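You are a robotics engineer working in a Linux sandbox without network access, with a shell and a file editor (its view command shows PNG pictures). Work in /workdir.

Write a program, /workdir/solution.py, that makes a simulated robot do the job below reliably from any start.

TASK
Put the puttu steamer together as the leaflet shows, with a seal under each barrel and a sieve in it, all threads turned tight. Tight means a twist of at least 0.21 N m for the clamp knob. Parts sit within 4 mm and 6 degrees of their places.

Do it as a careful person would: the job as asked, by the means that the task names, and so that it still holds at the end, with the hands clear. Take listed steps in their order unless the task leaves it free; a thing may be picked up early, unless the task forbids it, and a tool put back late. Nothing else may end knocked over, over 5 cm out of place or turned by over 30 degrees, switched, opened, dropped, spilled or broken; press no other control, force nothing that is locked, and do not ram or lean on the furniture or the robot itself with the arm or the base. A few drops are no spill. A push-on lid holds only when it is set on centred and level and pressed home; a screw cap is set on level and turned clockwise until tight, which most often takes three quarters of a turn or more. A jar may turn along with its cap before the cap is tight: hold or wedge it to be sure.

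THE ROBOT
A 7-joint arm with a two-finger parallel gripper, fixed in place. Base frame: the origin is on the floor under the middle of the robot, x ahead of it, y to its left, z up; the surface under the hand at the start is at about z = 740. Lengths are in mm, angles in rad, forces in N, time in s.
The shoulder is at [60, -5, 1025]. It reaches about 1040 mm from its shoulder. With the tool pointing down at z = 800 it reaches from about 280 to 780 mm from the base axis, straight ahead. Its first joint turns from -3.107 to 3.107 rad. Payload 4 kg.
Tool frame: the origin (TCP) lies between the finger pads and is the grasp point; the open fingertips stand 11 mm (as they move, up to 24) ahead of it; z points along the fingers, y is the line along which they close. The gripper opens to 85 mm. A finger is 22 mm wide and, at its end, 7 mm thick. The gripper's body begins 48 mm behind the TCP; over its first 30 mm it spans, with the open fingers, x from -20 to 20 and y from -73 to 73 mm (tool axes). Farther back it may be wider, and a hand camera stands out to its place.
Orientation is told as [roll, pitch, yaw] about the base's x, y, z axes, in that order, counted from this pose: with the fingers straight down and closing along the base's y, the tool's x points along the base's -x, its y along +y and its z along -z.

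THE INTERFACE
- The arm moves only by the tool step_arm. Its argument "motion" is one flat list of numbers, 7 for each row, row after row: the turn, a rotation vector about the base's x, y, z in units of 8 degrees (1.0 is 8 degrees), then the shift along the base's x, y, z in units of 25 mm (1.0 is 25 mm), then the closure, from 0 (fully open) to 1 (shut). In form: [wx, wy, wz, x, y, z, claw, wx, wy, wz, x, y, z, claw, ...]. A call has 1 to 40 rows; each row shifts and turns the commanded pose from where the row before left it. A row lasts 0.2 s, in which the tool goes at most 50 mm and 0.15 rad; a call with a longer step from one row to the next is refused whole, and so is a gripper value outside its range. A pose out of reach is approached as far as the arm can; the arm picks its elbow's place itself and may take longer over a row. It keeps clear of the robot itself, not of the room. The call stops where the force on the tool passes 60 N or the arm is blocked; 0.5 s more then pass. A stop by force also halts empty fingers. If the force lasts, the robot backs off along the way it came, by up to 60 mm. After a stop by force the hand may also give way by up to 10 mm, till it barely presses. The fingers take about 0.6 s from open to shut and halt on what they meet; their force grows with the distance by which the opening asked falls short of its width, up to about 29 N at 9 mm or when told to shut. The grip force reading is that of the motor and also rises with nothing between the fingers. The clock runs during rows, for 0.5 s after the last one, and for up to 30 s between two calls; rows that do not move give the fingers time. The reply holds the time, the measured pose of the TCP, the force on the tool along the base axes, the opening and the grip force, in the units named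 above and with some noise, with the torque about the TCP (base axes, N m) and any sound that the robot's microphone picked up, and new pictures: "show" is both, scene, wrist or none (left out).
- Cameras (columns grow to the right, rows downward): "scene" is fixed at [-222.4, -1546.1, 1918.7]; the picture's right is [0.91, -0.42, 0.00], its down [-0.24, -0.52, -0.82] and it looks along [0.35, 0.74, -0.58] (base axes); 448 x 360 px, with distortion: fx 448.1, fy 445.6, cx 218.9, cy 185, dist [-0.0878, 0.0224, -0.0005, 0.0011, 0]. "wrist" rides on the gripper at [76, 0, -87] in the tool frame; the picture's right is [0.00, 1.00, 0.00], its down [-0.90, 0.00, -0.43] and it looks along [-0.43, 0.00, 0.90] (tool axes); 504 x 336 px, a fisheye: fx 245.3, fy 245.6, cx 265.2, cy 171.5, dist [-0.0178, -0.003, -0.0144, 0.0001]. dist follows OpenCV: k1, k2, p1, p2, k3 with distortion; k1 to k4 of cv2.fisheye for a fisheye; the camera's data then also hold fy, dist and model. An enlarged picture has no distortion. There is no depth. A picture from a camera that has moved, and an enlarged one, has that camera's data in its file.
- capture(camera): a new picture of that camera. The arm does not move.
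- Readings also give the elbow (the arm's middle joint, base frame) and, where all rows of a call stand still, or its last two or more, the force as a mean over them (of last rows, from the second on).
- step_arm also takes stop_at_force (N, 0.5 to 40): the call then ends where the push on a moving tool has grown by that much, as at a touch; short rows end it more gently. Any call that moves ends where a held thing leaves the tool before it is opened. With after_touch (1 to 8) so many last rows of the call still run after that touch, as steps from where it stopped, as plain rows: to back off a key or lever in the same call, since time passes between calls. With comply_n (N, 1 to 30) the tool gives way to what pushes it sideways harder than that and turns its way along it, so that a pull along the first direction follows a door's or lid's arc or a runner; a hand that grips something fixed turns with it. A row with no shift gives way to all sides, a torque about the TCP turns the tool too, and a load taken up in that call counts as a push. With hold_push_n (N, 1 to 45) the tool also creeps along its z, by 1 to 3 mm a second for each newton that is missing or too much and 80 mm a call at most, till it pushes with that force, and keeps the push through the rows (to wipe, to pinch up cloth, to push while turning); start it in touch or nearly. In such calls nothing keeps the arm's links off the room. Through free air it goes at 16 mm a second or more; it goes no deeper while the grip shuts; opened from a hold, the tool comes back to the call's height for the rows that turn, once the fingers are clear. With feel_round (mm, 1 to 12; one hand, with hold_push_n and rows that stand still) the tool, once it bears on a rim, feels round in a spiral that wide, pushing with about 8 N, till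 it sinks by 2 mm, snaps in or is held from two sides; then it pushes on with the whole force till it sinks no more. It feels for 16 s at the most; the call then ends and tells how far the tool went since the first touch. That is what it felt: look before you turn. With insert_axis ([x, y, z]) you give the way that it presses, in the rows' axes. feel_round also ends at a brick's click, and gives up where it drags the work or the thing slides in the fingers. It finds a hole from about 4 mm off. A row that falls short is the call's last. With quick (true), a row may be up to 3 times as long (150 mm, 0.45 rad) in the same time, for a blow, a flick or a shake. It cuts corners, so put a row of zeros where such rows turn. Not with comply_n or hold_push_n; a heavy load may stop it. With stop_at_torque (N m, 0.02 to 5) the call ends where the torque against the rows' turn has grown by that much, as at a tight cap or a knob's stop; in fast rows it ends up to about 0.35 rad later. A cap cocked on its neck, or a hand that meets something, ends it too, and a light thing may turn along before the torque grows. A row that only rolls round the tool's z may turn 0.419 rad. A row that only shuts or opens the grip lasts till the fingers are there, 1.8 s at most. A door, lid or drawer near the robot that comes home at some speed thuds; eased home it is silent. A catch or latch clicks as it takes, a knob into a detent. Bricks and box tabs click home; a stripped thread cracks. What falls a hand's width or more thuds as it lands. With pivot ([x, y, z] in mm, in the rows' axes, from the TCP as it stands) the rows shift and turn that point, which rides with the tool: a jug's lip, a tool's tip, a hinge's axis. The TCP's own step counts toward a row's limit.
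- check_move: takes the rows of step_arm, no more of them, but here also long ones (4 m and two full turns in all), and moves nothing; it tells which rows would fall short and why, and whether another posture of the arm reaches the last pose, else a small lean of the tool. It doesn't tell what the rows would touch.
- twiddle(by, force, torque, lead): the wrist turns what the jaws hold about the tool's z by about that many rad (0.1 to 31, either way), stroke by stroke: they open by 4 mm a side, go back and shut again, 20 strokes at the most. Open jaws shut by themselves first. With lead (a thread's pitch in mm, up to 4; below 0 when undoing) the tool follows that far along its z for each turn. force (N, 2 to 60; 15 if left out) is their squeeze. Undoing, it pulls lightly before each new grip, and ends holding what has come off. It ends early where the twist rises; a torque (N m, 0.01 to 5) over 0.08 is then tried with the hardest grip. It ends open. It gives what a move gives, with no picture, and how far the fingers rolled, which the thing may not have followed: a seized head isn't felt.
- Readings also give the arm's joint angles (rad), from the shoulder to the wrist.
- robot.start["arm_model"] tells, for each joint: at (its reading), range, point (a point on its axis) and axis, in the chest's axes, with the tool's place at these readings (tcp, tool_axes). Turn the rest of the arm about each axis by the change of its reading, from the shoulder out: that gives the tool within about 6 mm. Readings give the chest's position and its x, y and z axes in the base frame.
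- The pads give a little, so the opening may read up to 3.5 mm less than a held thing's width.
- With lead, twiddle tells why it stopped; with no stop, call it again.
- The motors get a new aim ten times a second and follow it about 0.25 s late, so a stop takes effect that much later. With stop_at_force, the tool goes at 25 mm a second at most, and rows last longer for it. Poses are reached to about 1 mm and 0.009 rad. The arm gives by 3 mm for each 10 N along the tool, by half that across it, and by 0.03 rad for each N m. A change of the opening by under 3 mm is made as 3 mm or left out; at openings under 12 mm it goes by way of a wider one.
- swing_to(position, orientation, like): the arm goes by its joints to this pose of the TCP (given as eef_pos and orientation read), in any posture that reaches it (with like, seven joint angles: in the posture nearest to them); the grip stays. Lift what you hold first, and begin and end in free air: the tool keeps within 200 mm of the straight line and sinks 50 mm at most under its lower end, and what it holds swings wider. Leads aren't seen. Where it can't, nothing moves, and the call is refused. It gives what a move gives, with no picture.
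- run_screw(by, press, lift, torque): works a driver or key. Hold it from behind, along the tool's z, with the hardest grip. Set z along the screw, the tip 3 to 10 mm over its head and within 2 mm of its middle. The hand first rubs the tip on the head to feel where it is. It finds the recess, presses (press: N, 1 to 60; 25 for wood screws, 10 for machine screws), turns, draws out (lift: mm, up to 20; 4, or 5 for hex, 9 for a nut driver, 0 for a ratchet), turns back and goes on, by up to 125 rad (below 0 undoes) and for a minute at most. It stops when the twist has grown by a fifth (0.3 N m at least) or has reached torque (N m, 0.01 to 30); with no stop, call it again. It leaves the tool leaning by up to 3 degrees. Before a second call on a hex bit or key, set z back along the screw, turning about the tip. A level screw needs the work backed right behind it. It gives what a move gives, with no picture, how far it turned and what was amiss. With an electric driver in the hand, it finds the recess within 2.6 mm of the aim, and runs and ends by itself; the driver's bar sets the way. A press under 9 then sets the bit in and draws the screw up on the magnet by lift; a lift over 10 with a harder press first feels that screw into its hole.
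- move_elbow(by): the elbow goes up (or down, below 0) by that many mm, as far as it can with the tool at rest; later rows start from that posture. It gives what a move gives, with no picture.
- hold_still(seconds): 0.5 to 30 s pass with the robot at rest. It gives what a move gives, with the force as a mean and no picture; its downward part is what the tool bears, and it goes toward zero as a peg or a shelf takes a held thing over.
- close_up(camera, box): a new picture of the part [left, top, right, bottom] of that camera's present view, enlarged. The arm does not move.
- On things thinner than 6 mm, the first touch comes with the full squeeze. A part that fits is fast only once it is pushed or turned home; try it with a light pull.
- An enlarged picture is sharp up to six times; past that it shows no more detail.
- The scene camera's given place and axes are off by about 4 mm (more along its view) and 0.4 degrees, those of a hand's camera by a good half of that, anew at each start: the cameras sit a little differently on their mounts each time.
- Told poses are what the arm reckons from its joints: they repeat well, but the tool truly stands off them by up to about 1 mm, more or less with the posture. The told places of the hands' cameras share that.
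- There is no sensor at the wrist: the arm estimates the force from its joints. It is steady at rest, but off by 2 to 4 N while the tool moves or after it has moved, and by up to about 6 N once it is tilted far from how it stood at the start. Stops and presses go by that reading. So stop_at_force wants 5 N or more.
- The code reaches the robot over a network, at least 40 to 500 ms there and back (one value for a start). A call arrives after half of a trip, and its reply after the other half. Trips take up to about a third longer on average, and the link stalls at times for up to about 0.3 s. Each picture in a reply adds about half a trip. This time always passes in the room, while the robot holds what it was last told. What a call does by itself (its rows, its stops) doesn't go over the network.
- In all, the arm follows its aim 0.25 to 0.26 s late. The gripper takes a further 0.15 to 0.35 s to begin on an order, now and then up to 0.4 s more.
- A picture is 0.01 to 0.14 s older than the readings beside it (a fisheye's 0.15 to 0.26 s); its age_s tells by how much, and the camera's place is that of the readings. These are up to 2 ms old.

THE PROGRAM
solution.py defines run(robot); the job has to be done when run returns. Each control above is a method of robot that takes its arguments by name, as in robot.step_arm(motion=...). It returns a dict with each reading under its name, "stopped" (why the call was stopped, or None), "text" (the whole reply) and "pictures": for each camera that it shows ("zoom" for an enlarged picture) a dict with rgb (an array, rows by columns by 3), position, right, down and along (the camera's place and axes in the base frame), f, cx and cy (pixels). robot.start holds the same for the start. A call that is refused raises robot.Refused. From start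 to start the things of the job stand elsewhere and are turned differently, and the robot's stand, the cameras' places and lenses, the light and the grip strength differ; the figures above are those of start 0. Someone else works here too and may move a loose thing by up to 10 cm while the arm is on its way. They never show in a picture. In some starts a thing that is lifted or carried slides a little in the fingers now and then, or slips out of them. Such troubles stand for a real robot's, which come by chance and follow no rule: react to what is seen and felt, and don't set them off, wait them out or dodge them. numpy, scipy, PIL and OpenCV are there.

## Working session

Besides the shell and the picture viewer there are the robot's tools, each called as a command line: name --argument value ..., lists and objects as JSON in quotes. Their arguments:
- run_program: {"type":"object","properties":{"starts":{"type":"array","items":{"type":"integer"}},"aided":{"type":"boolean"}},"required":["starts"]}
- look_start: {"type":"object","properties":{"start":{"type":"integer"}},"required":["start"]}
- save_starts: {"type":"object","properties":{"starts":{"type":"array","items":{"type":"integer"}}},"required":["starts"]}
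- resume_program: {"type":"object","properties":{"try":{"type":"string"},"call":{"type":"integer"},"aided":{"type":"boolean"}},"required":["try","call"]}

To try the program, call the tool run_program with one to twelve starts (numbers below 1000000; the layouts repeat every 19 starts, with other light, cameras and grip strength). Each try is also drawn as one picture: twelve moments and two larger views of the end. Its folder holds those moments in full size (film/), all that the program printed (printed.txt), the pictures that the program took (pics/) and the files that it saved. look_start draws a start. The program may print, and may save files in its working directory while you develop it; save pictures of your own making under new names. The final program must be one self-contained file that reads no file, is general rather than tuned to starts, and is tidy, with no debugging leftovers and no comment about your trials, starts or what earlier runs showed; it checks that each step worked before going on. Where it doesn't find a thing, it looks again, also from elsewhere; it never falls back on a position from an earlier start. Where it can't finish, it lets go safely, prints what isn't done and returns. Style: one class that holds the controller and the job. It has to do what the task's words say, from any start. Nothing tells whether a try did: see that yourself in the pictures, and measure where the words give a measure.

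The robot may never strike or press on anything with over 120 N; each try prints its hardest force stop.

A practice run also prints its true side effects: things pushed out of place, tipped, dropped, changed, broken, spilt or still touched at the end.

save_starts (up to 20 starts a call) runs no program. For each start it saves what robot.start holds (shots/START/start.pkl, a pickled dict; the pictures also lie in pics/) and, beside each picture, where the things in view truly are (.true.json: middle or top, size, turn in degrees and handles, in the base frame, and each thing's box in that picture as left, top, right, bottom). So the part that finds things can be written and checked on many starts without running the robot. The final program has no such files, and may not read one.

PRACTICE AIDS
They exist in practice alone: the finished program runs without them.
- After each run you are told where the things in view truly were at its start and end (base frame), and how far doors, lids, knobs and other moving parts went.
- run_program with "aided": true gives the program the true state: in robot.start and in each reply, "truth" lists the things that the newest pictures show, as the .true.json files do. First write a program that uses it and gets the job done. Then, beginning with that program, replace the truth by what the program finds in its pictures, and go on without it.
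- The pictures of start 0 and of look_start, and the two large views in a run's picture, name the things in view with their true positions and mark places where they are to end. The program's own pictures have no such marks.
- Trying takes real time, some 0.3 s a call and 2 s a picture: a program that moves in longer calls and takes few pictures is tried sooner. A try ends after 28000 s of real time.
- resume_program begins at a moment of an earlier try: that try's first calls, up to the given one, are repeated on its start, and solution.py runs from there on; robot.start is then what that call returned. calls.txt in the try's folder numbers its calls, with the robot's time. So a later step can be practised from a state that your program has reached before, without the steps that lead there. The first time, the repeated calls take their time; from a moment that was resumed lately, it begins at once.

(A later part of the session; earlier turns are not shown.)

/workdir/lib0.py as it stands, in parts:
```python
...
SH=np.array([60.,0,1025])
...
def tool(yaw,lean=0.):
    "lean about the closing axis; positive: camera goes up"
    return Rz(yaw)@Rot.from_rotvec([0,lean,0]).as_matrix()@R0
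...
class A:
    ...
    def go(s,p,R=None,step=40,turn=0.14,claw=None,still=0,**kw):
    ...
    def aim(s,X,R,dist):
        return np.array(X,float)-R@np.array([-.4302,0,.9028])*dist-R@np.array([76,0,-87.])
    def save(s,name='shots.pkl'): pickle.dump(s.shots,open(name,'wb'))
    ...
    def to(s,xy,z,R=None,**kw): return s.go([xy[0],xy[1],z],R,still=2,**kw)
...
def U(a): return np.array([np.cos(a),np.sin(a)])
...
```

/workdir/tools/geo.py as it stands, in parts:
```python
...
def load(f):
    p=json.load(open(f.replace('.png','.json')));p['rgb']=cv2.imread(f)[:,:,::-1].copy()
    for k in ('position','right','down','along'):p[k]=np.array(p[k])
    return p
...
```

View /workdir/v/a.png

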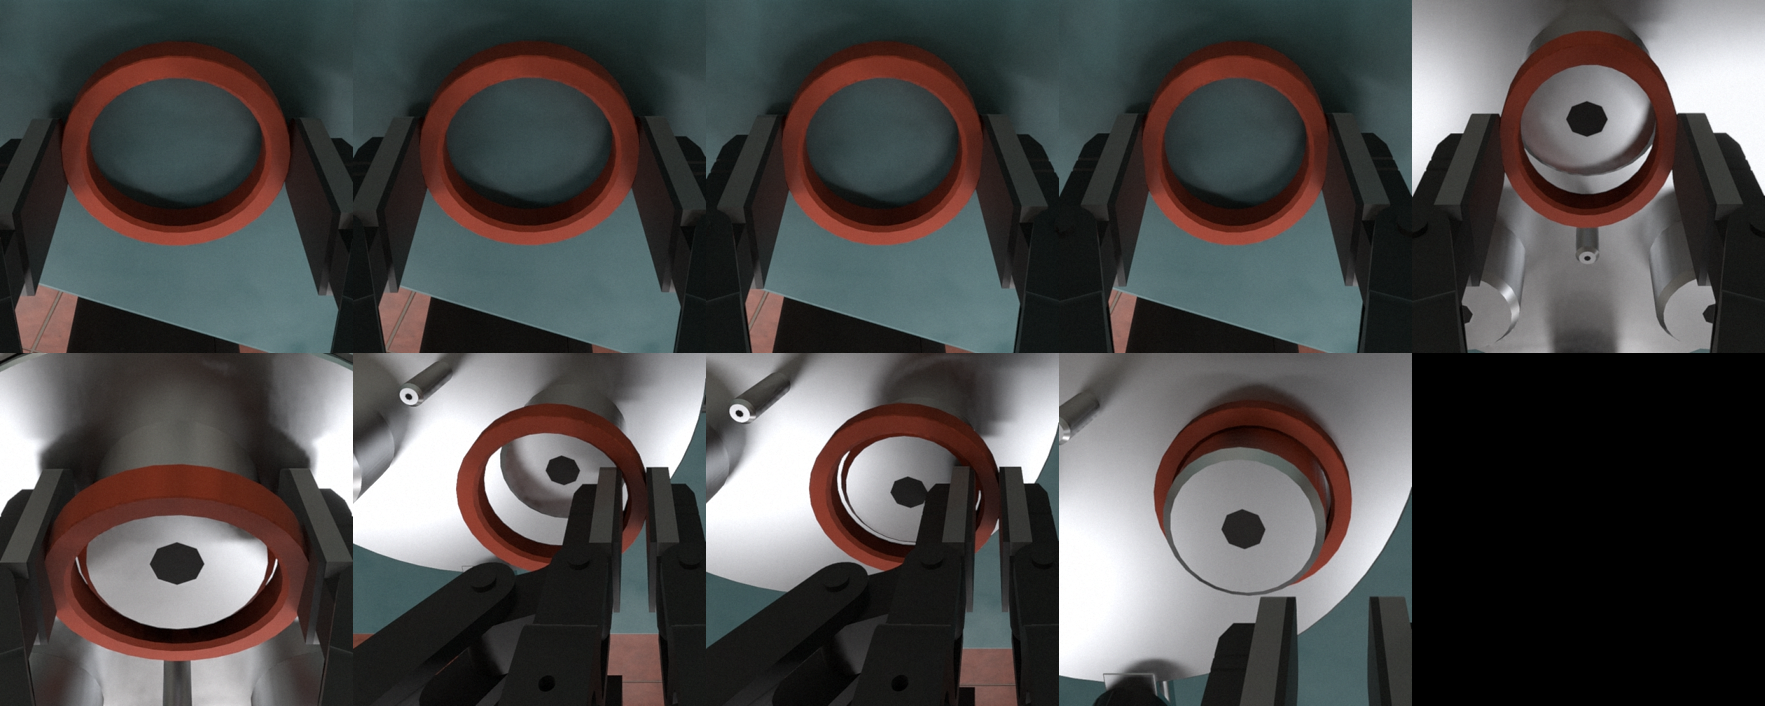

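```bash
cd /workdir; ls; cat lib0.py; echo ------; cat tools/geo.py; echo -----; cat tools/last.sh; cat tools/mont.py; nproc; free -g
```

```text
cal4.npy
exp.py
lib0.py
pics
runs
shots
solution.py
start0
tools
v
import numpy as np, pickle, cv2, os, time
from scipy.spatial.transform import Rotation as Rot
R0=np.diag([-1.,1.,-1.])
SH=np.array([60.,0,1025])
def Rz(a): return Rot.from_rotvec([0,0,a]).as_matrix()
def azim(p): return np.arctan2(p[1]-SH[1],p[0]-SH[0])
def tool(yaw,lean=0.):
    "lean about the closing axis; positive: camera goes up"
    return Rz(yaw)@Rot.from_rotvec([0,lean,0]).as_matrix()@R0
def split(R):
    z=R[:,2]; ax=np.cross([0,0,-1.],z); n=np.linalg.norm(ax)
    t=ax/n*np.arctan2(n,-z[2]) if n>1e-9 else np.zeros(3)
    Y=Rot.from_rotvec(-t).as_matrix()@R@R0
    return t,np.arctan2(Y[1,0],Y[0,0])
class A:
    def __init__(s,robot):
        s.r=robot; s.last=robot.start; s.read(robot.start); s.claw=0.; s.shots=[]; s.ap=s.p.copy(); s.aR=s.R.copy()
        s.cam=robot.start['pictures'].get('wrist') or dict(f=245.3,fy=245.6,cx=265.2,cy=171.5,dist=[-0.0178,-0.003,-0.0144,0.0001])
    def read(s,r):
        s.last=r
        s.p=np.array(r['eef_pos'],float); s.R=Rot.from_euler('xyz',r['orientation']).as_matrix()@R0
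        s.q=np.array(r['joint angles'])
        return r
    def path(s,p,R,step,turn):
        p=np.array(p,float)
        t0,y0=split(s.aR);t1,y1=split(R);a0=azim(s.ap);a1=azim(p)
        s0=(y0-a0)%(2*np.pi); s0+=2*np.pi*np.round((s.q[6]+np.pi-s0)/(2*np.pi))
        s1=(y1-a1)%(2*np.pi)
        r0=np.hypot(*(s.ap-SH)[:2]);r1=np.hypot(*(p-SH)[:2])
        L=np.hypot(np.hypot(r1-r0,p[2]-s.ap[2]),max(r0,r1)*(a1-a0))
        n=int(max(1,np.ceil(L/step),np.ceil(np.hypot(abs(s1+a1-s0-a0),np.linalg.norm(t1-t0))/turn)))
        out=[]
        for u in np.arange(1,n+1)/n:
            a=a0+u*(a1-a0);r=r0+u*(r1-r0)
            P=np.array([SH[0]+r*np.cos(a),SH[1]+r*np.sin(a),s.ap[2]+u*(p[2]-s.ap[2])])
            out.append((P,Rot.from_rotvec(t0+u*(t1-t0)).as_matrix()@Rz(a+s0+u*(s1-s0))@R0))
        return out
    def go(s,p,R=None,step=40,turn=0.14,claw=None,still=0,**kw):
        if claw is not None: s.claw=claw
        way=s.path(p,s.aR if R is None else R,step,turn); way+=[way[-1]]*still
        for i in range(0,len(way),40):
            P,Q=s.ap,s.aR;rows=[]
            for p1,R1 in way[i:i+40]:
                rows+=list(Rot.from_matrix(R1@Q.T).as_rotvec()/np.radians(8))+list((p1-P)/25)+[s.claw];P,Q=p1,R1
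            r=s.read(s.r.step_arm(motion=[float(x) for x in rows],**kw))
            s.ap,s.aR=P.copy(),Q
            if r['stopped']: s.ap[2]=s.p[2]
            elif not kw:
                e=s.p-s.ap; s.ap+=e*(1 if np.linalg.norm(e)>1.5 else .2)
                e=Rot.from_matrix(s.R@s.aR.T).as_rotvec(); s.aR=Rot.from_rotvec(e*(1 if np.linalg.norm(e)>.015 else .2)).as_matrix()@s.aR
            if r['stopped']: print('STOP',r['stopped'][:50]);break
            if 'out of reach' in r['text']: print([l for l in r['text'].split('\n') if 'reach' in l])
        return r
    def pix(s,X):
        c=s.camera()
        v=c[1].T@(np.array(X,float)-c[0])
        th=np.arctan2(np.hypot(v[0],v[1]),v[2]);k=s.cam['dist']
        td=th*(1+k[0]*th**2+k[1]*th**4+k[2]*th**6+k[3]*th**8)
        n=max(np.hypot(v[0],v[1]),1e-9)
        return s.cam['cx']+s.cam['f']*td*v[0]/n, s.cam['cy']+s.cam['fy']*td*v[1]/n,np.linalg.norm(v)
    def zoom(s,X,half,tag=''):
        u,w,d=s.pix(X)
        h=max(30,half/d*s.cam['f'])
        r=s.r.close_up(camera='wrist',box=[float(x) for x in (max(0,u-h),max(0,w-h),min(504,u+h),min(336,w+h))])
        p=r['pictures']['zoom']; p['tp']=s.p.copy();p['tR']=s.R.copy();p['tag']=tag;p['q']=s.q.copy()
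        s.shots.append(p); return p
    def camera(s):
        C=np.array([[0,1,0],[-.9028,0,-.4302],[-.4302,0,.9028]]).T
        return s.p+s.R@np.array([76,0,-87.]), s.R@C
    def aim(s,X,R,dist):
        return np.array(X,float)-R@np.array([-.4302,0,.9028])*dist-R@np.array([76,0,-87.])
    def save(s,name='shots.pkl'): pickle.dump(s.shots,open(name,'wb'))
    def say(s,tag=''):
        r=s.last
        print(tag,'t',r['clock'],'p',s.p,'o',r['orientation'],'F',r['ft_force'],'T',r['torque'],'w',r['grip_width'],r['grip_force'],[l for l in r['text'].split('\n') if not l.startswith(('clock','eef','orien','ft_','torque','grip_','joint','elbow','chest','stopped in row'))])
    def grip(s,w,n=1):
        s.claw=float(np.clip(1-w/85,0,1)); return s.read(s.r.step_arm(motion=([0.]*6+[s.claw])*n))
    def to(s,xy,z,R=None,**kw): return s.go([xy[0],xy[1],z],R,still=2,**kw)
    def over(s,xy,z,R,H=950):
        s.to(s.ap,max(H,s.p[2])); s.to(xy,H,R); s.to(xy,z,R)
    def touch(s,xy,z,R,f=6,step=2):
        return s.go([xy[0],xy[1],z],R,step=step,stop_at_force=f)
    def side(s,X,h=25):
        c=SC; v=np.array([c['right'],c['down'],c['along']])@(np.array(X,float)-c['position']);x=v[:2]/v[2];r2=x@x
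        x=x*(1+c['dist'][0]*r2+c['dist'][1]*r2*r2);u=x*[c['f'],c['fy']]+[c['cx'],c['cy']]
        s.r.close_up(camera='scene',box=[float(t) for t in (u[0]-h,u[1]-h*.8,u[0]+h,u[1]+h*.8)])
    def sync(s,r): s.read(r); s.ap=s.p.copy(); s.aR=s.R.copy(); return r
    def cap(s): 
        p=s.r.capture(camera='wrist')['pictures']['wrist']; p['tp']=s.p.copy(); s.shots.append(p); return p
def U(a): return np.array([np.cos(a),np.sin(a)])
SC=pickle.load(open('/workdir/shots/4/start.pkl','rb'))['pictures']['scene']
np.set_printoptions(precision=2,suppress=True,linewidth=200)
import sys; sys.path.insert(0,'/workdir/tools')
import geo
CAL=np.load('/workdir/cal4.npy')[:6]

from scipy.optimize import least_squares
def deckpose(p,x0):
    "x=(x,y,z of nozzle tops,tx,ty,ear angle)"
    def pts(x): return np.array([[*(53.35*U(x[5]+np.pi/3+k*2*np.pi/3)),0] for k in range(3)])@Rot.from_rotvec([x[3],x[4],0]).as_matrix().T+x[:3]
    obs=np.array([geo.hole(p,X,CAL,r=8.5)[0] for X in pts(np.array(x0))])
    r=least_squares(lambda x:(geo.proj(p,pts(x),CAL)-obs).ravel(),x0,x_scale=[1,1,1,.01,.01,.01]); return r.x
------
import pickle,numpy as np,cv2
from scipy.optimize import least_squares
from scipy.spatial.transform import Rotation as Rot
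np.set_printoptions(precision=2,suppress=True,linewidth=160)
def cam(p,c=np.zeros(6)):
    C=np.array([p['right'],p['down'],p['along']]).T
    U,_,V=np.linalg.svd(C);C=U@V
    return p['position']+C@c[:3], C@Rot.from_rotvec(c[3:]/1000).as_matrix()
def proj(p,X,c=np.zeros(6)):
    o,C=cam(p,c); v=(np.asarray(X,float)-o)@C
    if p.get('model')=='fisheye':
        n=np.maximum(np.hypot(v[...,:1],v[...,1:2]),1e-9);th=np.arctan2(n,v[...,2:]);k=p['dist']
        return v[...,:2]/n*th*(1+k[0]*th**2+k[1]*th**4+k[2]*th**6+k[3]*th**8)*[p['f'],p['fy']]+[p['cx'],p['cy']]
    return v[...,:2]/v[...,2:]*p['f']+[p['cx'],p['cy']]
def back(p,uv,z,c=np.zeros(6)):
    o,C=cam(p,c); uv=np.asarray(uv,float)
    d=np.concatenate([(uv-[p['cx'],p['cy']])/p['f'],np.ones(uv.shape[:-1]+(1,))],-1)@C.T
    return o+d*((z-o[2])/d[...,2:])
def dark(p,uv,r):
    g=p['rgb'].astype(float).mean(2); uv=np.array(uv,float)
    yy,xx=np.mgrid[:g.shape[0],:g.shape[1]]
    for _ in range(4):
        m=np.hypot(xx-uv[0],yy-uv[1])<r
        lo,hi=np.percentile(g[m],[5,70]); w=np.clip(((lo+hi)/2-g)/(hi-lo)*3+.5,0,1)*m
        uv=np.array([(w*xx).sum(),(w*yy).sum()])/w.sum()
    return uv,w.sum()
def ortho(p,ctr,half,res,c=np.zeros(6)):
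    t=np.arange(-half,half+res/2,res); X=np.zeros((len(t),len(t),3))+ctr
    X[...,0]+=t[None,:]; X[...,1]-=t[:,None]
    uv=proj(p,X,c).astype(np.float32)
    return cv2.remap(p['rgb'],uv[...,0],uv[...,1],cv2.INTER_CUBIC),X
def hole(p,X,c=np.zeros(6),r=10):
    X=np.array(X,float)
    for _ in range(4):
        im,G=ortho(p,X,r,0.25,c); g=im.astype(float).mean(2); m=np.linalg.norm(G-X,axis=2)<r
        lo,hi=np.percentile(g[m],[5,70]); w=np.clip(((lo+hi)/2-g)/(hi-lo)*3+.5,0,1)*m
        X=(G*w[...,None]).sum((0,1))/w.sum()
    return proj(p,X,c),np.sqrt(w.sum()/np.pi)*.25
def samp(p,X,c=np.zeros(6)):
    uv=proj(p,X,c).astype(np.float32); sh=uv.shape[:-1]; uv=uv.reshape(-1,sh[-1],2)
    return cv2.remap(p['rgb'].astype(np.float32),uv[...,0],uv[...,1],cv2.INTER_CUBIC).reshape(sh+(3,))
def rzmap(ps,ctr,rs,zs,c):
    a=np.linspace(0,2*np.pi,120,endpoint=False); M=np.zeros((len(zs),len(rs)-1))
    for p in ps:
        for i,z in enumerate(zs):
            X=np.stack([ctr[0]+np.cos(a)[:,None]*rs,ctr[1]+np.sin(a)[:,None]*rs,z+0*a[:,None]*rs],-1)
            M[i]+=np.sqrt(np.linalg.norm(np.diff(samp(p,X,c),axis=1),axis=2)).mean(0)
    return M
def showmap(M,rs,zs,W=900,H=600):
    m=(M-M.min())/(M.max()-M.min()); im=cv2.applyColorMap((cv2.resize(m[::-1],(W,H),interpolation=cv2.INTER_CUBIC).clip(0,1)*255).astype(np.uint8),cv2.COLORMAP_TURBO)
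    from scipy.ndimage import maximum_filter
    for i,j in zip(*np.nonzero((M==maximum_filter(M,7))&(m>.35))):
        r=(rs[j]+rs[j+1])/2; x=int((j+.5)/M.shape[1]*W);y=int(H-(i+.5)/M.shape[0]*H)
        cv2.putText(im,f'{r:.1f},{zs[i]-740:.1f}',(x-40,y),0,.5,(255,255,255),1); 
    return im
def fitcircle(ps,x0,c,free=(0,1,2,3),win=2.5):
    "x=(cx,cy,z,r)"
    x=np.array(x0,float);a=np.linspace(0,2*np.pi,120,endpoint=False);free=list(free)
    for w in (win,win/2,win/2):
        obs=[]
        for p in ps:
            t=np.linspace(-w,w,41);rs=x[3]+t
            X=np.stack([x[0]+np.cos(a)[:,None]*rs,x[1]+np.sin(a)[:,None]*rs,x[2]+0*a[:,None]*rs],-1)
            g=np.linalg.norm(np.diff(samp(p,X,c),axis=1),axis=2);k=g.argmax(1)
            obs.append(proj(p,(X[np.arange(120),k]+X[np.arange(120),k+1])/2,c))
        def res(v):
            y=x.copy();y[free]=v
            return np.concatenate([np.linalg.norm(back(p,o,y[2],c)[:,:2]-y[:2],axis=1)-y[3] for p,o in zip(ps,obs)])
        r=least_squares(res,x[free],loss='cauchy',f_scale=.2);x[free]=r.x
    return x,np.median(abs(r.fun))

def hough(p,ctr,z,r,span,c,step=.25,sign=0,arc=None):
    a=np.linspace(0,2*np.pi,90,endpoint=False) if arc is None else arc;best=None;ctr=np.array(ctr[:2],float)
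    for sp,st in ((span,span/12),(span/8,span/80)):
        t=np.arange(-sp,sp+st/2,st);G=np.stack(np.meshgrid(t,t),-1).reshape(-1,1,2)+ctr
        u=np.stack([np.cos(a),np.sin(a)],-1);sc=0;d=max(st,.5)
        for rr,sg in r:
            f=lambda q:np.log(samp(p,np.concatenate([G+u*q,np.full((len(G),len(a),1),z)],-1),c).clip(0)+8)
            D=f(rr+d)-f(rr-d)
            sc=sc+(np.clip(sg*D.mean(2),-.2,.6) if sg else np.clip(np.linalg.norm(D,axis=2),0,.8)).mean(1)
        ctr=G[sc.argmax(),0]
    return ctr,sc.max()
import json
def load(f):
    p=json.load(open(f.replace('.png','.json')));p['rgb']=cv2.imread(f)[:,:,::-1].copy()
    for k in ('position','right','down','along'):p[k]=np.array(p[k])
    return p
def ringfit(p,x0,circ,c,free=range(5),wins=(3,1.5,1),arc=None,draw=None):
    "x=(x,y,z,tx,ty); circ=(r,dz,sign)"
    x=np.array(x0,float);a=np.linspace(0,2*np.pi,120,endpoint=False) if arc is None else arc;free=list(free)
    u=np.stack([np.cos(a),np.sin(a),0*a],-1)
    o0=cam(p,c)[0]
    def pts(x,r,dz):
        if isinstance(dz,tuple): dz=np.where(dz[2]*((o0-x[:3]-u*r)*u).sum(1)>0,dz[1],dz[0])
        return (u*r+np.array([0,0,1.])*np.reshape(dz,(-1,1)))@Rot.from_rotvec([x[3]/1000,x[4]/1000,0]).as_matrix().T+x[:3]
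    for w in wins:
        obs=[]
        for r,dz,sg in circ:
            t=np.linspace(-w,w,31);X=np.stack([pts(x,r+q,dz) for q in t],1)
            D=np.diff(np.log(samp(p,X,c).clip(0)+8),axis=1);g=sg*D.mean(2) if sg else np.linalg.norm(D,axis=2);k=g.argmax(1);i=np.arange(len(a))
            o=proj(p,(X[i,k]+X[i,k+1])/2,c);n=proj(p,X[:,-1],c)-proj(p,X[:,0],c);tg=proj(p,np.roll(X[:,15],1,0),c)-proj(p,np.roll(X[:,15],-1,0),c)
            n=np.stack([tg[:,1],-tg[:,0]],1);n/=np.linalg.norm(n,axis=1,keepdims=True)
            obs.append((o,n,(g.max(1)/(2*w/30)>.1)&(k>0)&(k<29)))
        def res(v):
            y=x.copy();y[free]=v
            return np.concatenate([((proj(p,pts(y,r,dz),c)-o)*n).sum(1)[ok] for (r,dz,sg),(o,n,ok) in zip(circ,obs)])
        r=least_squares(res,x[free],loss='cauchy',f_scale=.4);x[free]=r.x
    if draw is not None:
        im=cv2.resize(p['rgb'][:,:,::-1],None,fx=2,fy=2,interpolation=cv2.INTER_CUBIC)
        for (rr,dz,sg),(o,n,ok) in zip(circ,obs):
            for q in proj(p,pts(x,rr,dz),c): cv2.circle(im,tuple(np.round(q*2+.5).astype(int)),1,(0,255,255),-1)
            for q in o[ok]: cv2.circle(im,tuple(np.round(q*2+.5).astype(int)),1,(0,0,255),-1)
        draw.append(im)
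    return x,np.median(abs(r.fun)),len(r.fun)
-----
cd /workdir; d=$(ls -d runs/* | tail -1); echo $d; cat $d/printed.txt | cut -c1-${W:-230}; python3 tools/mont.py v/a.png ${1:-4} ${2:-1} $(ls $d/pics/*.png | grep -v /000_ | tail -${3:-12})
import sys, cv2, numpy as np
def mont(files,out,cols=2,scale=1.0):
    ims=[cv2.imread(f) if isinstance(f,str) else f for f in files]
    ims=[cv2.resize(i,None,fx=scale,fy=scale,interpolation=cv2.INTER_CUBIC) for i in ims]
    h=max(i.shape[0] for i in ims); w=max(i.shape[1] for i in ims)
    rows=(len(ims)+cols-1)//cols
    M=np.zeros((rows*h,cols*w,3),np.uint8)
    for k,i in enumerate(ims):
        M[(k//cols)*h:(k//cols)*h+i.shape[0],(k%cols)*w:(k%cols)*w+i.shape[1]]=i
    cv2.imwrite(out,M)
if __name__=='__main__':
    mont(sys.argv[4:],sys.argv[1],int(sys.argv[2]),float(sys.argv[3]))
2
               total        used        free      shared  buff/cache   available
Mem:               3           0           3           0           0           3
Swap:              0           0           0
```

```bash
cd /workdir; cat exp.py; ls runs; ls shots/0 shots/0/pics; cat shots/0/pics/*scene.true.json | head -80
```

```text
def run(robot):
    a=A(robot); a.claw=0
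    B=np.array([548.3,-70.8]); N=[B+53.35*U(np.pi+np.pi/3+k*2*np.pi/3) for k in range(3)]
    def tr(*n):
        t=robot.capture(camera='scene')['truth']
        print([(x['name'],x['centre'],x['tilt'],x['size']) for x in t if np.hypot(*(x['centre'][:2]-B))<80 and any(k in x['name'] for k in n)])
    def press(xy,z,f):
        a.touch(xy,z,a.aR,f=f,step=1); print(f,'->',a.p,a.last['ft_force'],a.last['grip_width'],[l for l in a.last['text'].split('\n') if 'sound' in l or 'click' in l])
    S=np.array([369.4,137.3]); a.grip(72); R=tool(azim([*S,0])+np.pi)
    a.over(S,800,R); a.to(S,740+21.5+.5,R,step=10)
    for w in (58,54,50,46):
        a.grip(w); print(w,a.last['grip_width'],a.last['grip_force']);a.zoom(a.p+[0,0,-17],40)
    dz=a.p[2]-740
    n=N[1]; R=tool(np.pi); a.over(n,854+dz+10,R); a.zoom(a.p+[0,0,-17],40); print('dz',dz); press(n,820+dz,6); press(n,820+dz,12);a.zoom(a.p+[0,0,-17],40);a.grip(68); a.to(n,930); tr('seal')
    # by the wall
    S=np.array([388,290.]); a.grip(18); R=tool(azim([*S,0])+np.pi); off=R[:2,1]*25
    a.over(S+off,800,R); a.to(S+off,740+24.2+4,R,step=10); a.grip(0); print(a.last['grip_width'],a.last['grip_force']);dz=a.p[2]-740
    n=N[0]; R=tool(np.pi); off=R[:2,1]*25; a.over(n+off,854+dz+10,R); a.zoom([*n,a.p[2]-20],45); press(n+off,820+dz,6); a.zoom([*n,a.p[2]-20],45); a.grip(14); a.to(n+off,930); a.zoom([*n,850],45); tr('seal')
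002_start1
003_start4
004_start4
005_start4
006_start4
007_start4
008_start4
009_start4
010_start4
011_start4
012_start4
013_start4
014_start4
015_start4
016_start4
shots/0:
pics
start.pkl

shots/0/pics:
000_scene.json
000_scene.png
000_scene.true.json
000_wrist.json
000_wrist.png
000_wrist.true.json
{"time_s": 0.0, "things": [{"name": "boiler gasket", "centre": [477.0, -374.0, 744.0], "size": [193.0, 188.0, 9.0], "yaw": -85.0, "tilt": 0, "foot_top_z": [740.0, 749.0], "box": [233, 211, 281, 245]}, {"name": "nozzle deck", "centre": [493.0, 147.0, 755.0], "size": [222.0, 226.0, 30.0], "yaw": -92.0, "tilt": 0, "foot_top_z": [740.0, 770.0], "box": [186, 149, 231, 174]}, {"name": "vent weight", "centre": [398.0, 292.0, 756.0], "size": [22.0, 22.0, 32.0], "yaw": 91.0, "tilt": 0, "foot_top_z": [740.0, 772.0], "box": [177, 147, 182, 155]}, {"name": "nozzle seal", "centre": [254.0, 10.0, 744.0], "size": [58.0, 55.0, 9.0], "yaw": 114.0, "tilt": 0, "foot_top_z": [740.0, 749.0], "box": [165, 185, 178, 194]}, {"name": "puttu barrel", "centre": [646.0, 410.0, 808.0], "size": [51.0, 52.0, 135.0], "yaw": -137.0, "tilt": 0, "foot_top_z": [740.0, 875.0], "box": [209, 109, 220, 136]}, {"name": "barrel sieve", "centre": [276.0, -597.0, 792.0], "size": [44.0, 44.0, 104.0], "yaw": -146.0, "tilt": 0, "foot_top_z": [740.0, 844.0], "box": [230, 260, 243, 286]}, {"name": "barrel lid", "centre": [406.0, -570.0, 756.0], "size": [59.0, 59.0, 31.0], "yaw": 168.0, "tilt": 0, "foot_top_z": [740.0, 771.0], "box": [257, 257, 274, 272]}, {"name": "nozzle seal", "centre": [503.0, 334.0, 744.0], "size": [58.0, 55.0, 9.0], "yaw": 52.0, "tilt": 0, "foot_top_z": [740.0, 749.0], "box": [190, 141, 201, 148]}, {"name": "puttu barrel", "centre": [354.0, 355.0, 808.0], "size": [51.0, 52.0, 135.0], "yaw": 47.0, "tilt":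 0, "foot_top_z": [740.0, 875.0], "box": [160, 125, 172, 153]}, {"name": "barrel sieve", "centre": [664.0, -484.0, 792.0], "size": [44.0, 44.0, 104.0], "yaw": -1.0, "tilt": 0, "foot_top_z": [740.0, 844.0], "box": [305, 211, 316, 235]}, {"name": "barrel lid", "centre": [251.0, -240.0, 756.0], "size": [59.0, 59.0, 31.0], "yaw": 65.0, "tilt": 0, "foot_top_z": [740.0, 771.0], "box": [184, 217, 199, 229]}, {"name": "nozzle seal", "centre": [288.0, 151.0, 744.0], "size": [58.0, 55.0, 9.0], "yaw": 31.0, "tilt": 0, "foot_top_z": [740.0, 749.0], "box": [162, 168, 174, 176]}, {"name": "puttu barrel", "centre": [614.0, 314.0, 808.0], "size": [51.0, 52.0, 135.0], "yaw": -88.0, "tilt": 0, "foot_top_z": [740.0, 875.0], "box": [211, 118, 222, 146]}, {"name": "barrel sieve", "centre": [350.0, -718.0, 792.0], "size": [44.0, 44.0, 104.0], "yaw": -7.0, "tilt": 0, "foot_top_z": [740.0, 844.0], "box": [266, 278, 279, 305]}, {"name": "barrel lid", "centre": [578.0, -632.0, 756.0], "size": [59.0, 59.0, 31.0], "yaw": -31.0, "tilt": 0, "foot_top_z": [740.0, 771.0], "box": [306, 254, 323, 268]}, {"name": "clamp knob", "centre": [614.0, -100.0, 751.0], "size": [30.0, 30.0, 22.0], "yaw": 140.0, "tilt": 0, "foot_top_z": [740.0, 762.0], "box": [251, 179, 258, 186]}]}
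```

View /workdir/start0/pics/000_scene.png

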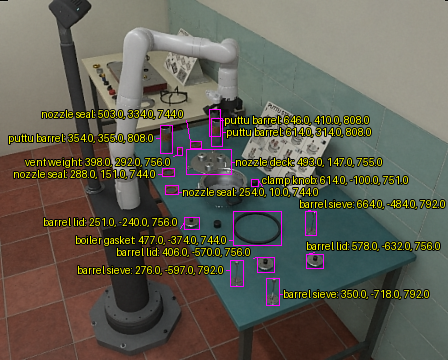

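View /workdir/start0/pics/000_wrist.png

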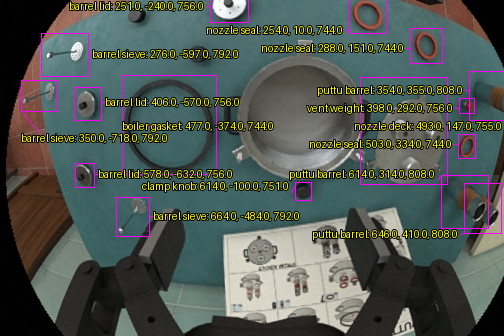

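```bash
cd /workdir; python3 tools/mont.py v/a.png 4 0.9 $(for i in 0 1 2 3 4 5 6 7 8 9 10 11 12 13 14 15 16 17 18; do echo shots/$i/pics/000_wrist.png; done); python3 -c "
import pickle
s=pickle.load(open('shots/0/start.pkl','rb'))
print(s.keys()); print(s['arm_model']); print({k:v for k,v in s['pictures']['wrist'].items() if k!='rgb'})
import cv2,scipy,numpy;print(cv2.__version__,scipy.__version__,numpy.__version__)
for i in range(19):
    s=pickle.load(open(f'shots/{i}/start.pkl','rb'));print(i,s['eef_pos'],s['orientation'],s['joint angles'])
"
```

```text
dict_keys(['stopped', 'text', 'clock', 'eef_pos', 'orientation', 'ft_force', 'torque', 'grip_width', 'grip_force', 'joint angles', 'elbow', 'chest position', 'chest axes', 'pictures', 'arm_model'])
{'at': [-0.0761, 0.2618, 0.50423, 1.40953, -0.12497, 1.50186, -2.56528], 'range': [[-3.05433, 3.05433], [-2.19911, 2.19911], [-3.05433, 3.05433], [0.03491, 2.53073], [-3.05433, 3.05433], [-2.04204, 2.04204], [-3.05433, 3.05433]], 'point': [[60.0, 0.0, -128.4], [59.6, -5.4, 0.0], [113.4, -15.9, 203.2], [171.1, -14.7, 405.6], [349.0, -122.3, 390.5], [437.8, -179.6, 383.3], [437.9, -179.6, 215.8]], 'axis': [[0.0, 0.0, 1.0], [0.076, 0.9971, 0.0], [-0.2581, 0.0197, -0.9659], [0.5319, 0.8375, -0.125], [-0.8375, 0.5421, 0.0686], [0.5434, 0.8395, -0.0008], [0.0002, 0.0008, 1.0]], 'slides': [False, False, False, False, False, False, False], 'tcp': [437.9, -179.7, 73.8], 'tool_axes': [[-1.0, -0.0018, 0.0002], [-0.0018, 1.0, -0.0008], [-0.0002, -0.0008, -1.0]]}
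{'position': array([ 361.9, -179.9, 1185.1]), 'right': array([-2.6e-03,  1.0e+00,  1.0e-04]), 'down': array([0.9028, 0.0024, 0.4302]), 'along': array([ 0.4302,  0.0011, -0.9028]), 'f': 245.3, 'cx': 265.2, 'cy': 171.5, 'fy': 245.6, 'dist': array([-0.0178, -0.003 , -0.0144,  0.0001]), 'model': 'fisheye', 'age_s': 0.187}
4.12.0 1.16.1 2.3.5
0 [437.6, -179.8, 1098.5] [0.0, 0.0, 0.002] [-0.077, 0.262, 0.504, 1.41, -0.126, 1.503, -2.566]
1 [447.3, -121.7, 1079.9] [0.0, 0.0, -0.002] [0.073, 0.234, 0.496, 1.503, -0.112, 1.433, -2.716]
2 [400.6, -330.7, 1015.2] [0.0, -0.002, 0.002] [-0.74, 0.419, 0.051, 1.424, -0.023, 1.299, -2.347]
3 [265.1, -446.3, 1015.4] [0.0, 0.0, -0.002] [-0.93, 0.464, 0.34, 1.37, -0.155, 1.332, -1.869]
4 [441.1, 129.6, 1036.1] [0.0, 0.0, 0.0] [-0.414, 0.429, -1.08, 1.587, 0.384, 1.358, 2.429]
5 [493.4, 17.5, 1049.3] [0.0, 0.0, -0.002] [-0.646, 0.52, -1.117, 1.456, 0.468, 1.454, 2.667]
6 [447.7, -308.2, 1037.7] [0.0, 0.0, 0.0] [-0.44, 0.466, 0.387, 1.302, -0.173, 1.407, -2.323]
7 [431.8, 157.7, 1022.0] [0.0, 0.0, -0.002] [-0.093, 0.323, -0.661, 1.625, 0.208, 1.265, 2.532]
8 [387.9, 246.5, 1109.6] [0.0, 0.0, 0.0] [0.557, 0.236, -0.112, 1.386, 0.026, 1.522, 2.475]
9 [454.7, 79.9, 1074.9] [0.0, -0.002, -0.002] [-0.553, 0.408, -1.114, 1.489, 0.367, 1.47, 2.576]
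10 [525.2, 139.4, 1083.5] [-0.001, 0.0, 0.0] [-0.129, 0.52, -0.763, 1.182, 0.353, 1.567, 2.576]
11 [487.1, -226.2, 1036.7] [0.0, 0.0, 0.0] [-0.058, 0.478, 0.703, 1.358, -0.305, 1.415, -2.388]
12 [530.0, 15.9, 1042.4] [-0.002, -0.001, 0.002] [-0.593, 0.646, -1.175, 1.347, 0.592, 1.52, 2.616]
13 [474.7, -264.9, 1024.1] [-0.001, -0.002, 0.0] [-0.225, 0.483, 0.565, 1.353, -0.257, 1.375, -2.354]
14 [459.7, 20.7, 1068.9] [-0.002, 0.0, -0.002] [-0.798, 0.717, -1.635, 1.508, 0.719, 1.662, 2.36]
15 [299.2, -339.8, 1063.6] [0.0, 0.0, 0.0] [-0.946, 0.255, 0.019, 1.503, -0.003, 1.382, -2.178]
16 [487.2, 88.9, 1029.2] [0.0, 0.0, 0.0] [-0.487, 0.555, -1.138, 1.497, 0.508, 1.412, 2.468]
17 [422.5, 181.1, 1035.4] [0.0, 0.0, 0.0] [-0.021, 0.314, -0.649, 1.588, 0.194, 1.306, 2.485]
18 [332.8, -267.3, 1024.3] [0.0, 0.0, 0.0] [-0.75, 0.202, 0.035, 1.703, -0.007, 1.236, -2.354]
```

View /workdir/v/a.png

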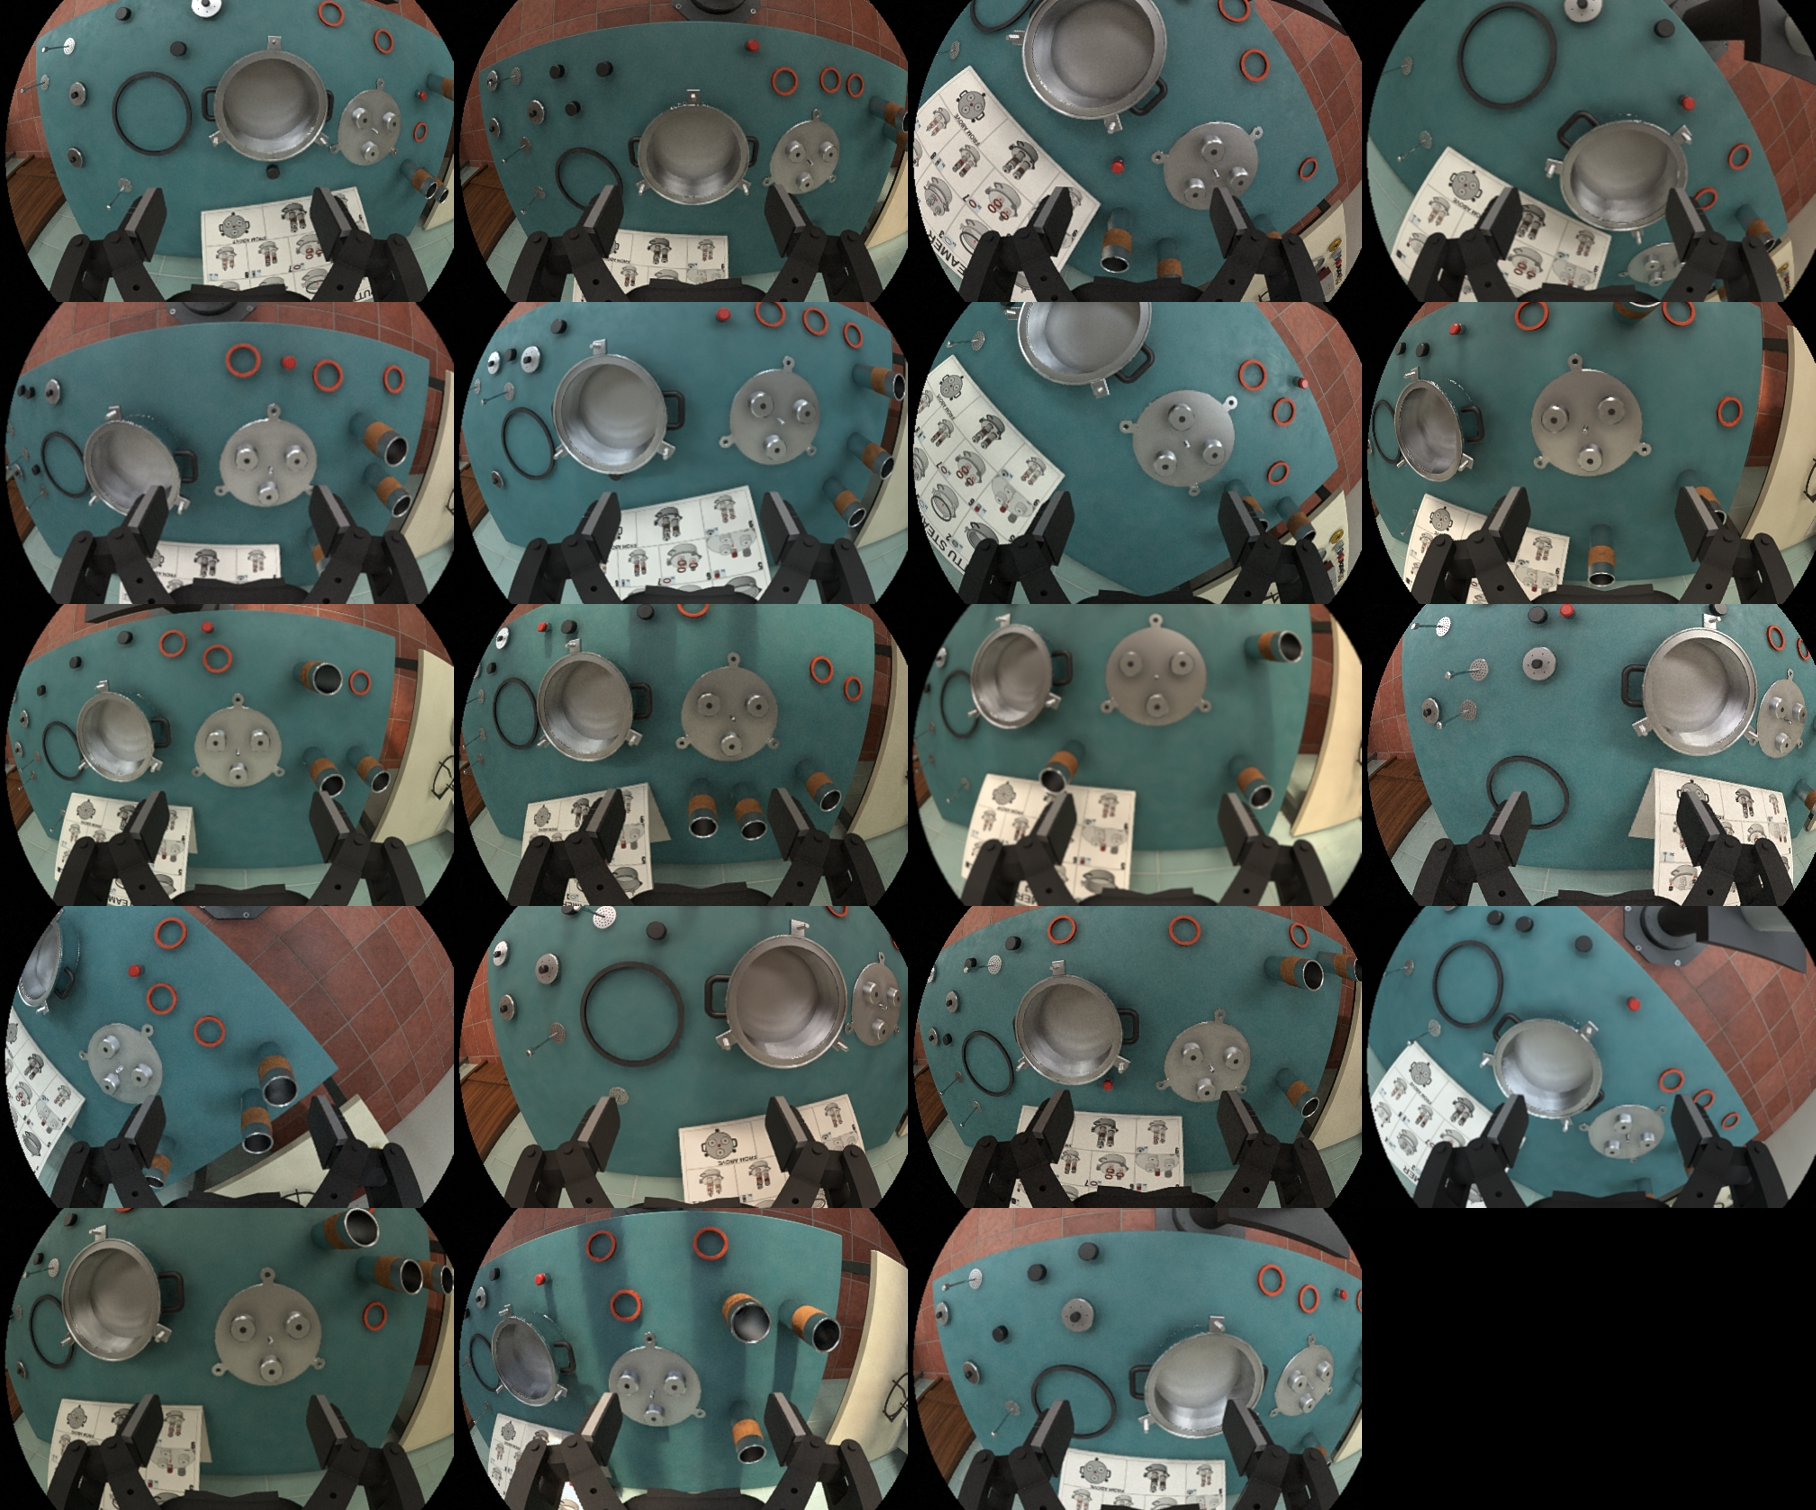

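```bash
cd /workdir; cat > exp.py <<'E'
def run(robot):
    a=A(robot); a.to(a.ap,max(1110,a.p[2]))
    truth={}
    for r,az in [(380,45),(620,50),(620,20),(620,-10),(620,-40),(620,-70),(620,-100),(380,-95),(380,-50),(380,-5)]:
        az=np.radians(az); R=tool(az+np.pi,.44)
        p=a.aim([*(SH[:2]+r*U(az)),740],R,480)
        a.go(p,R,still=2,step=48)
        c=robot.capture(camera='wrist'); p=c['pictures']['wrist']; p['truth']=c.get('truth'); p['q']=a.q; a.shots.append(p)
    a.save('survey.pkl')
E
cat lib0.py exp.py > solution.py
```

```text
(no output)
```

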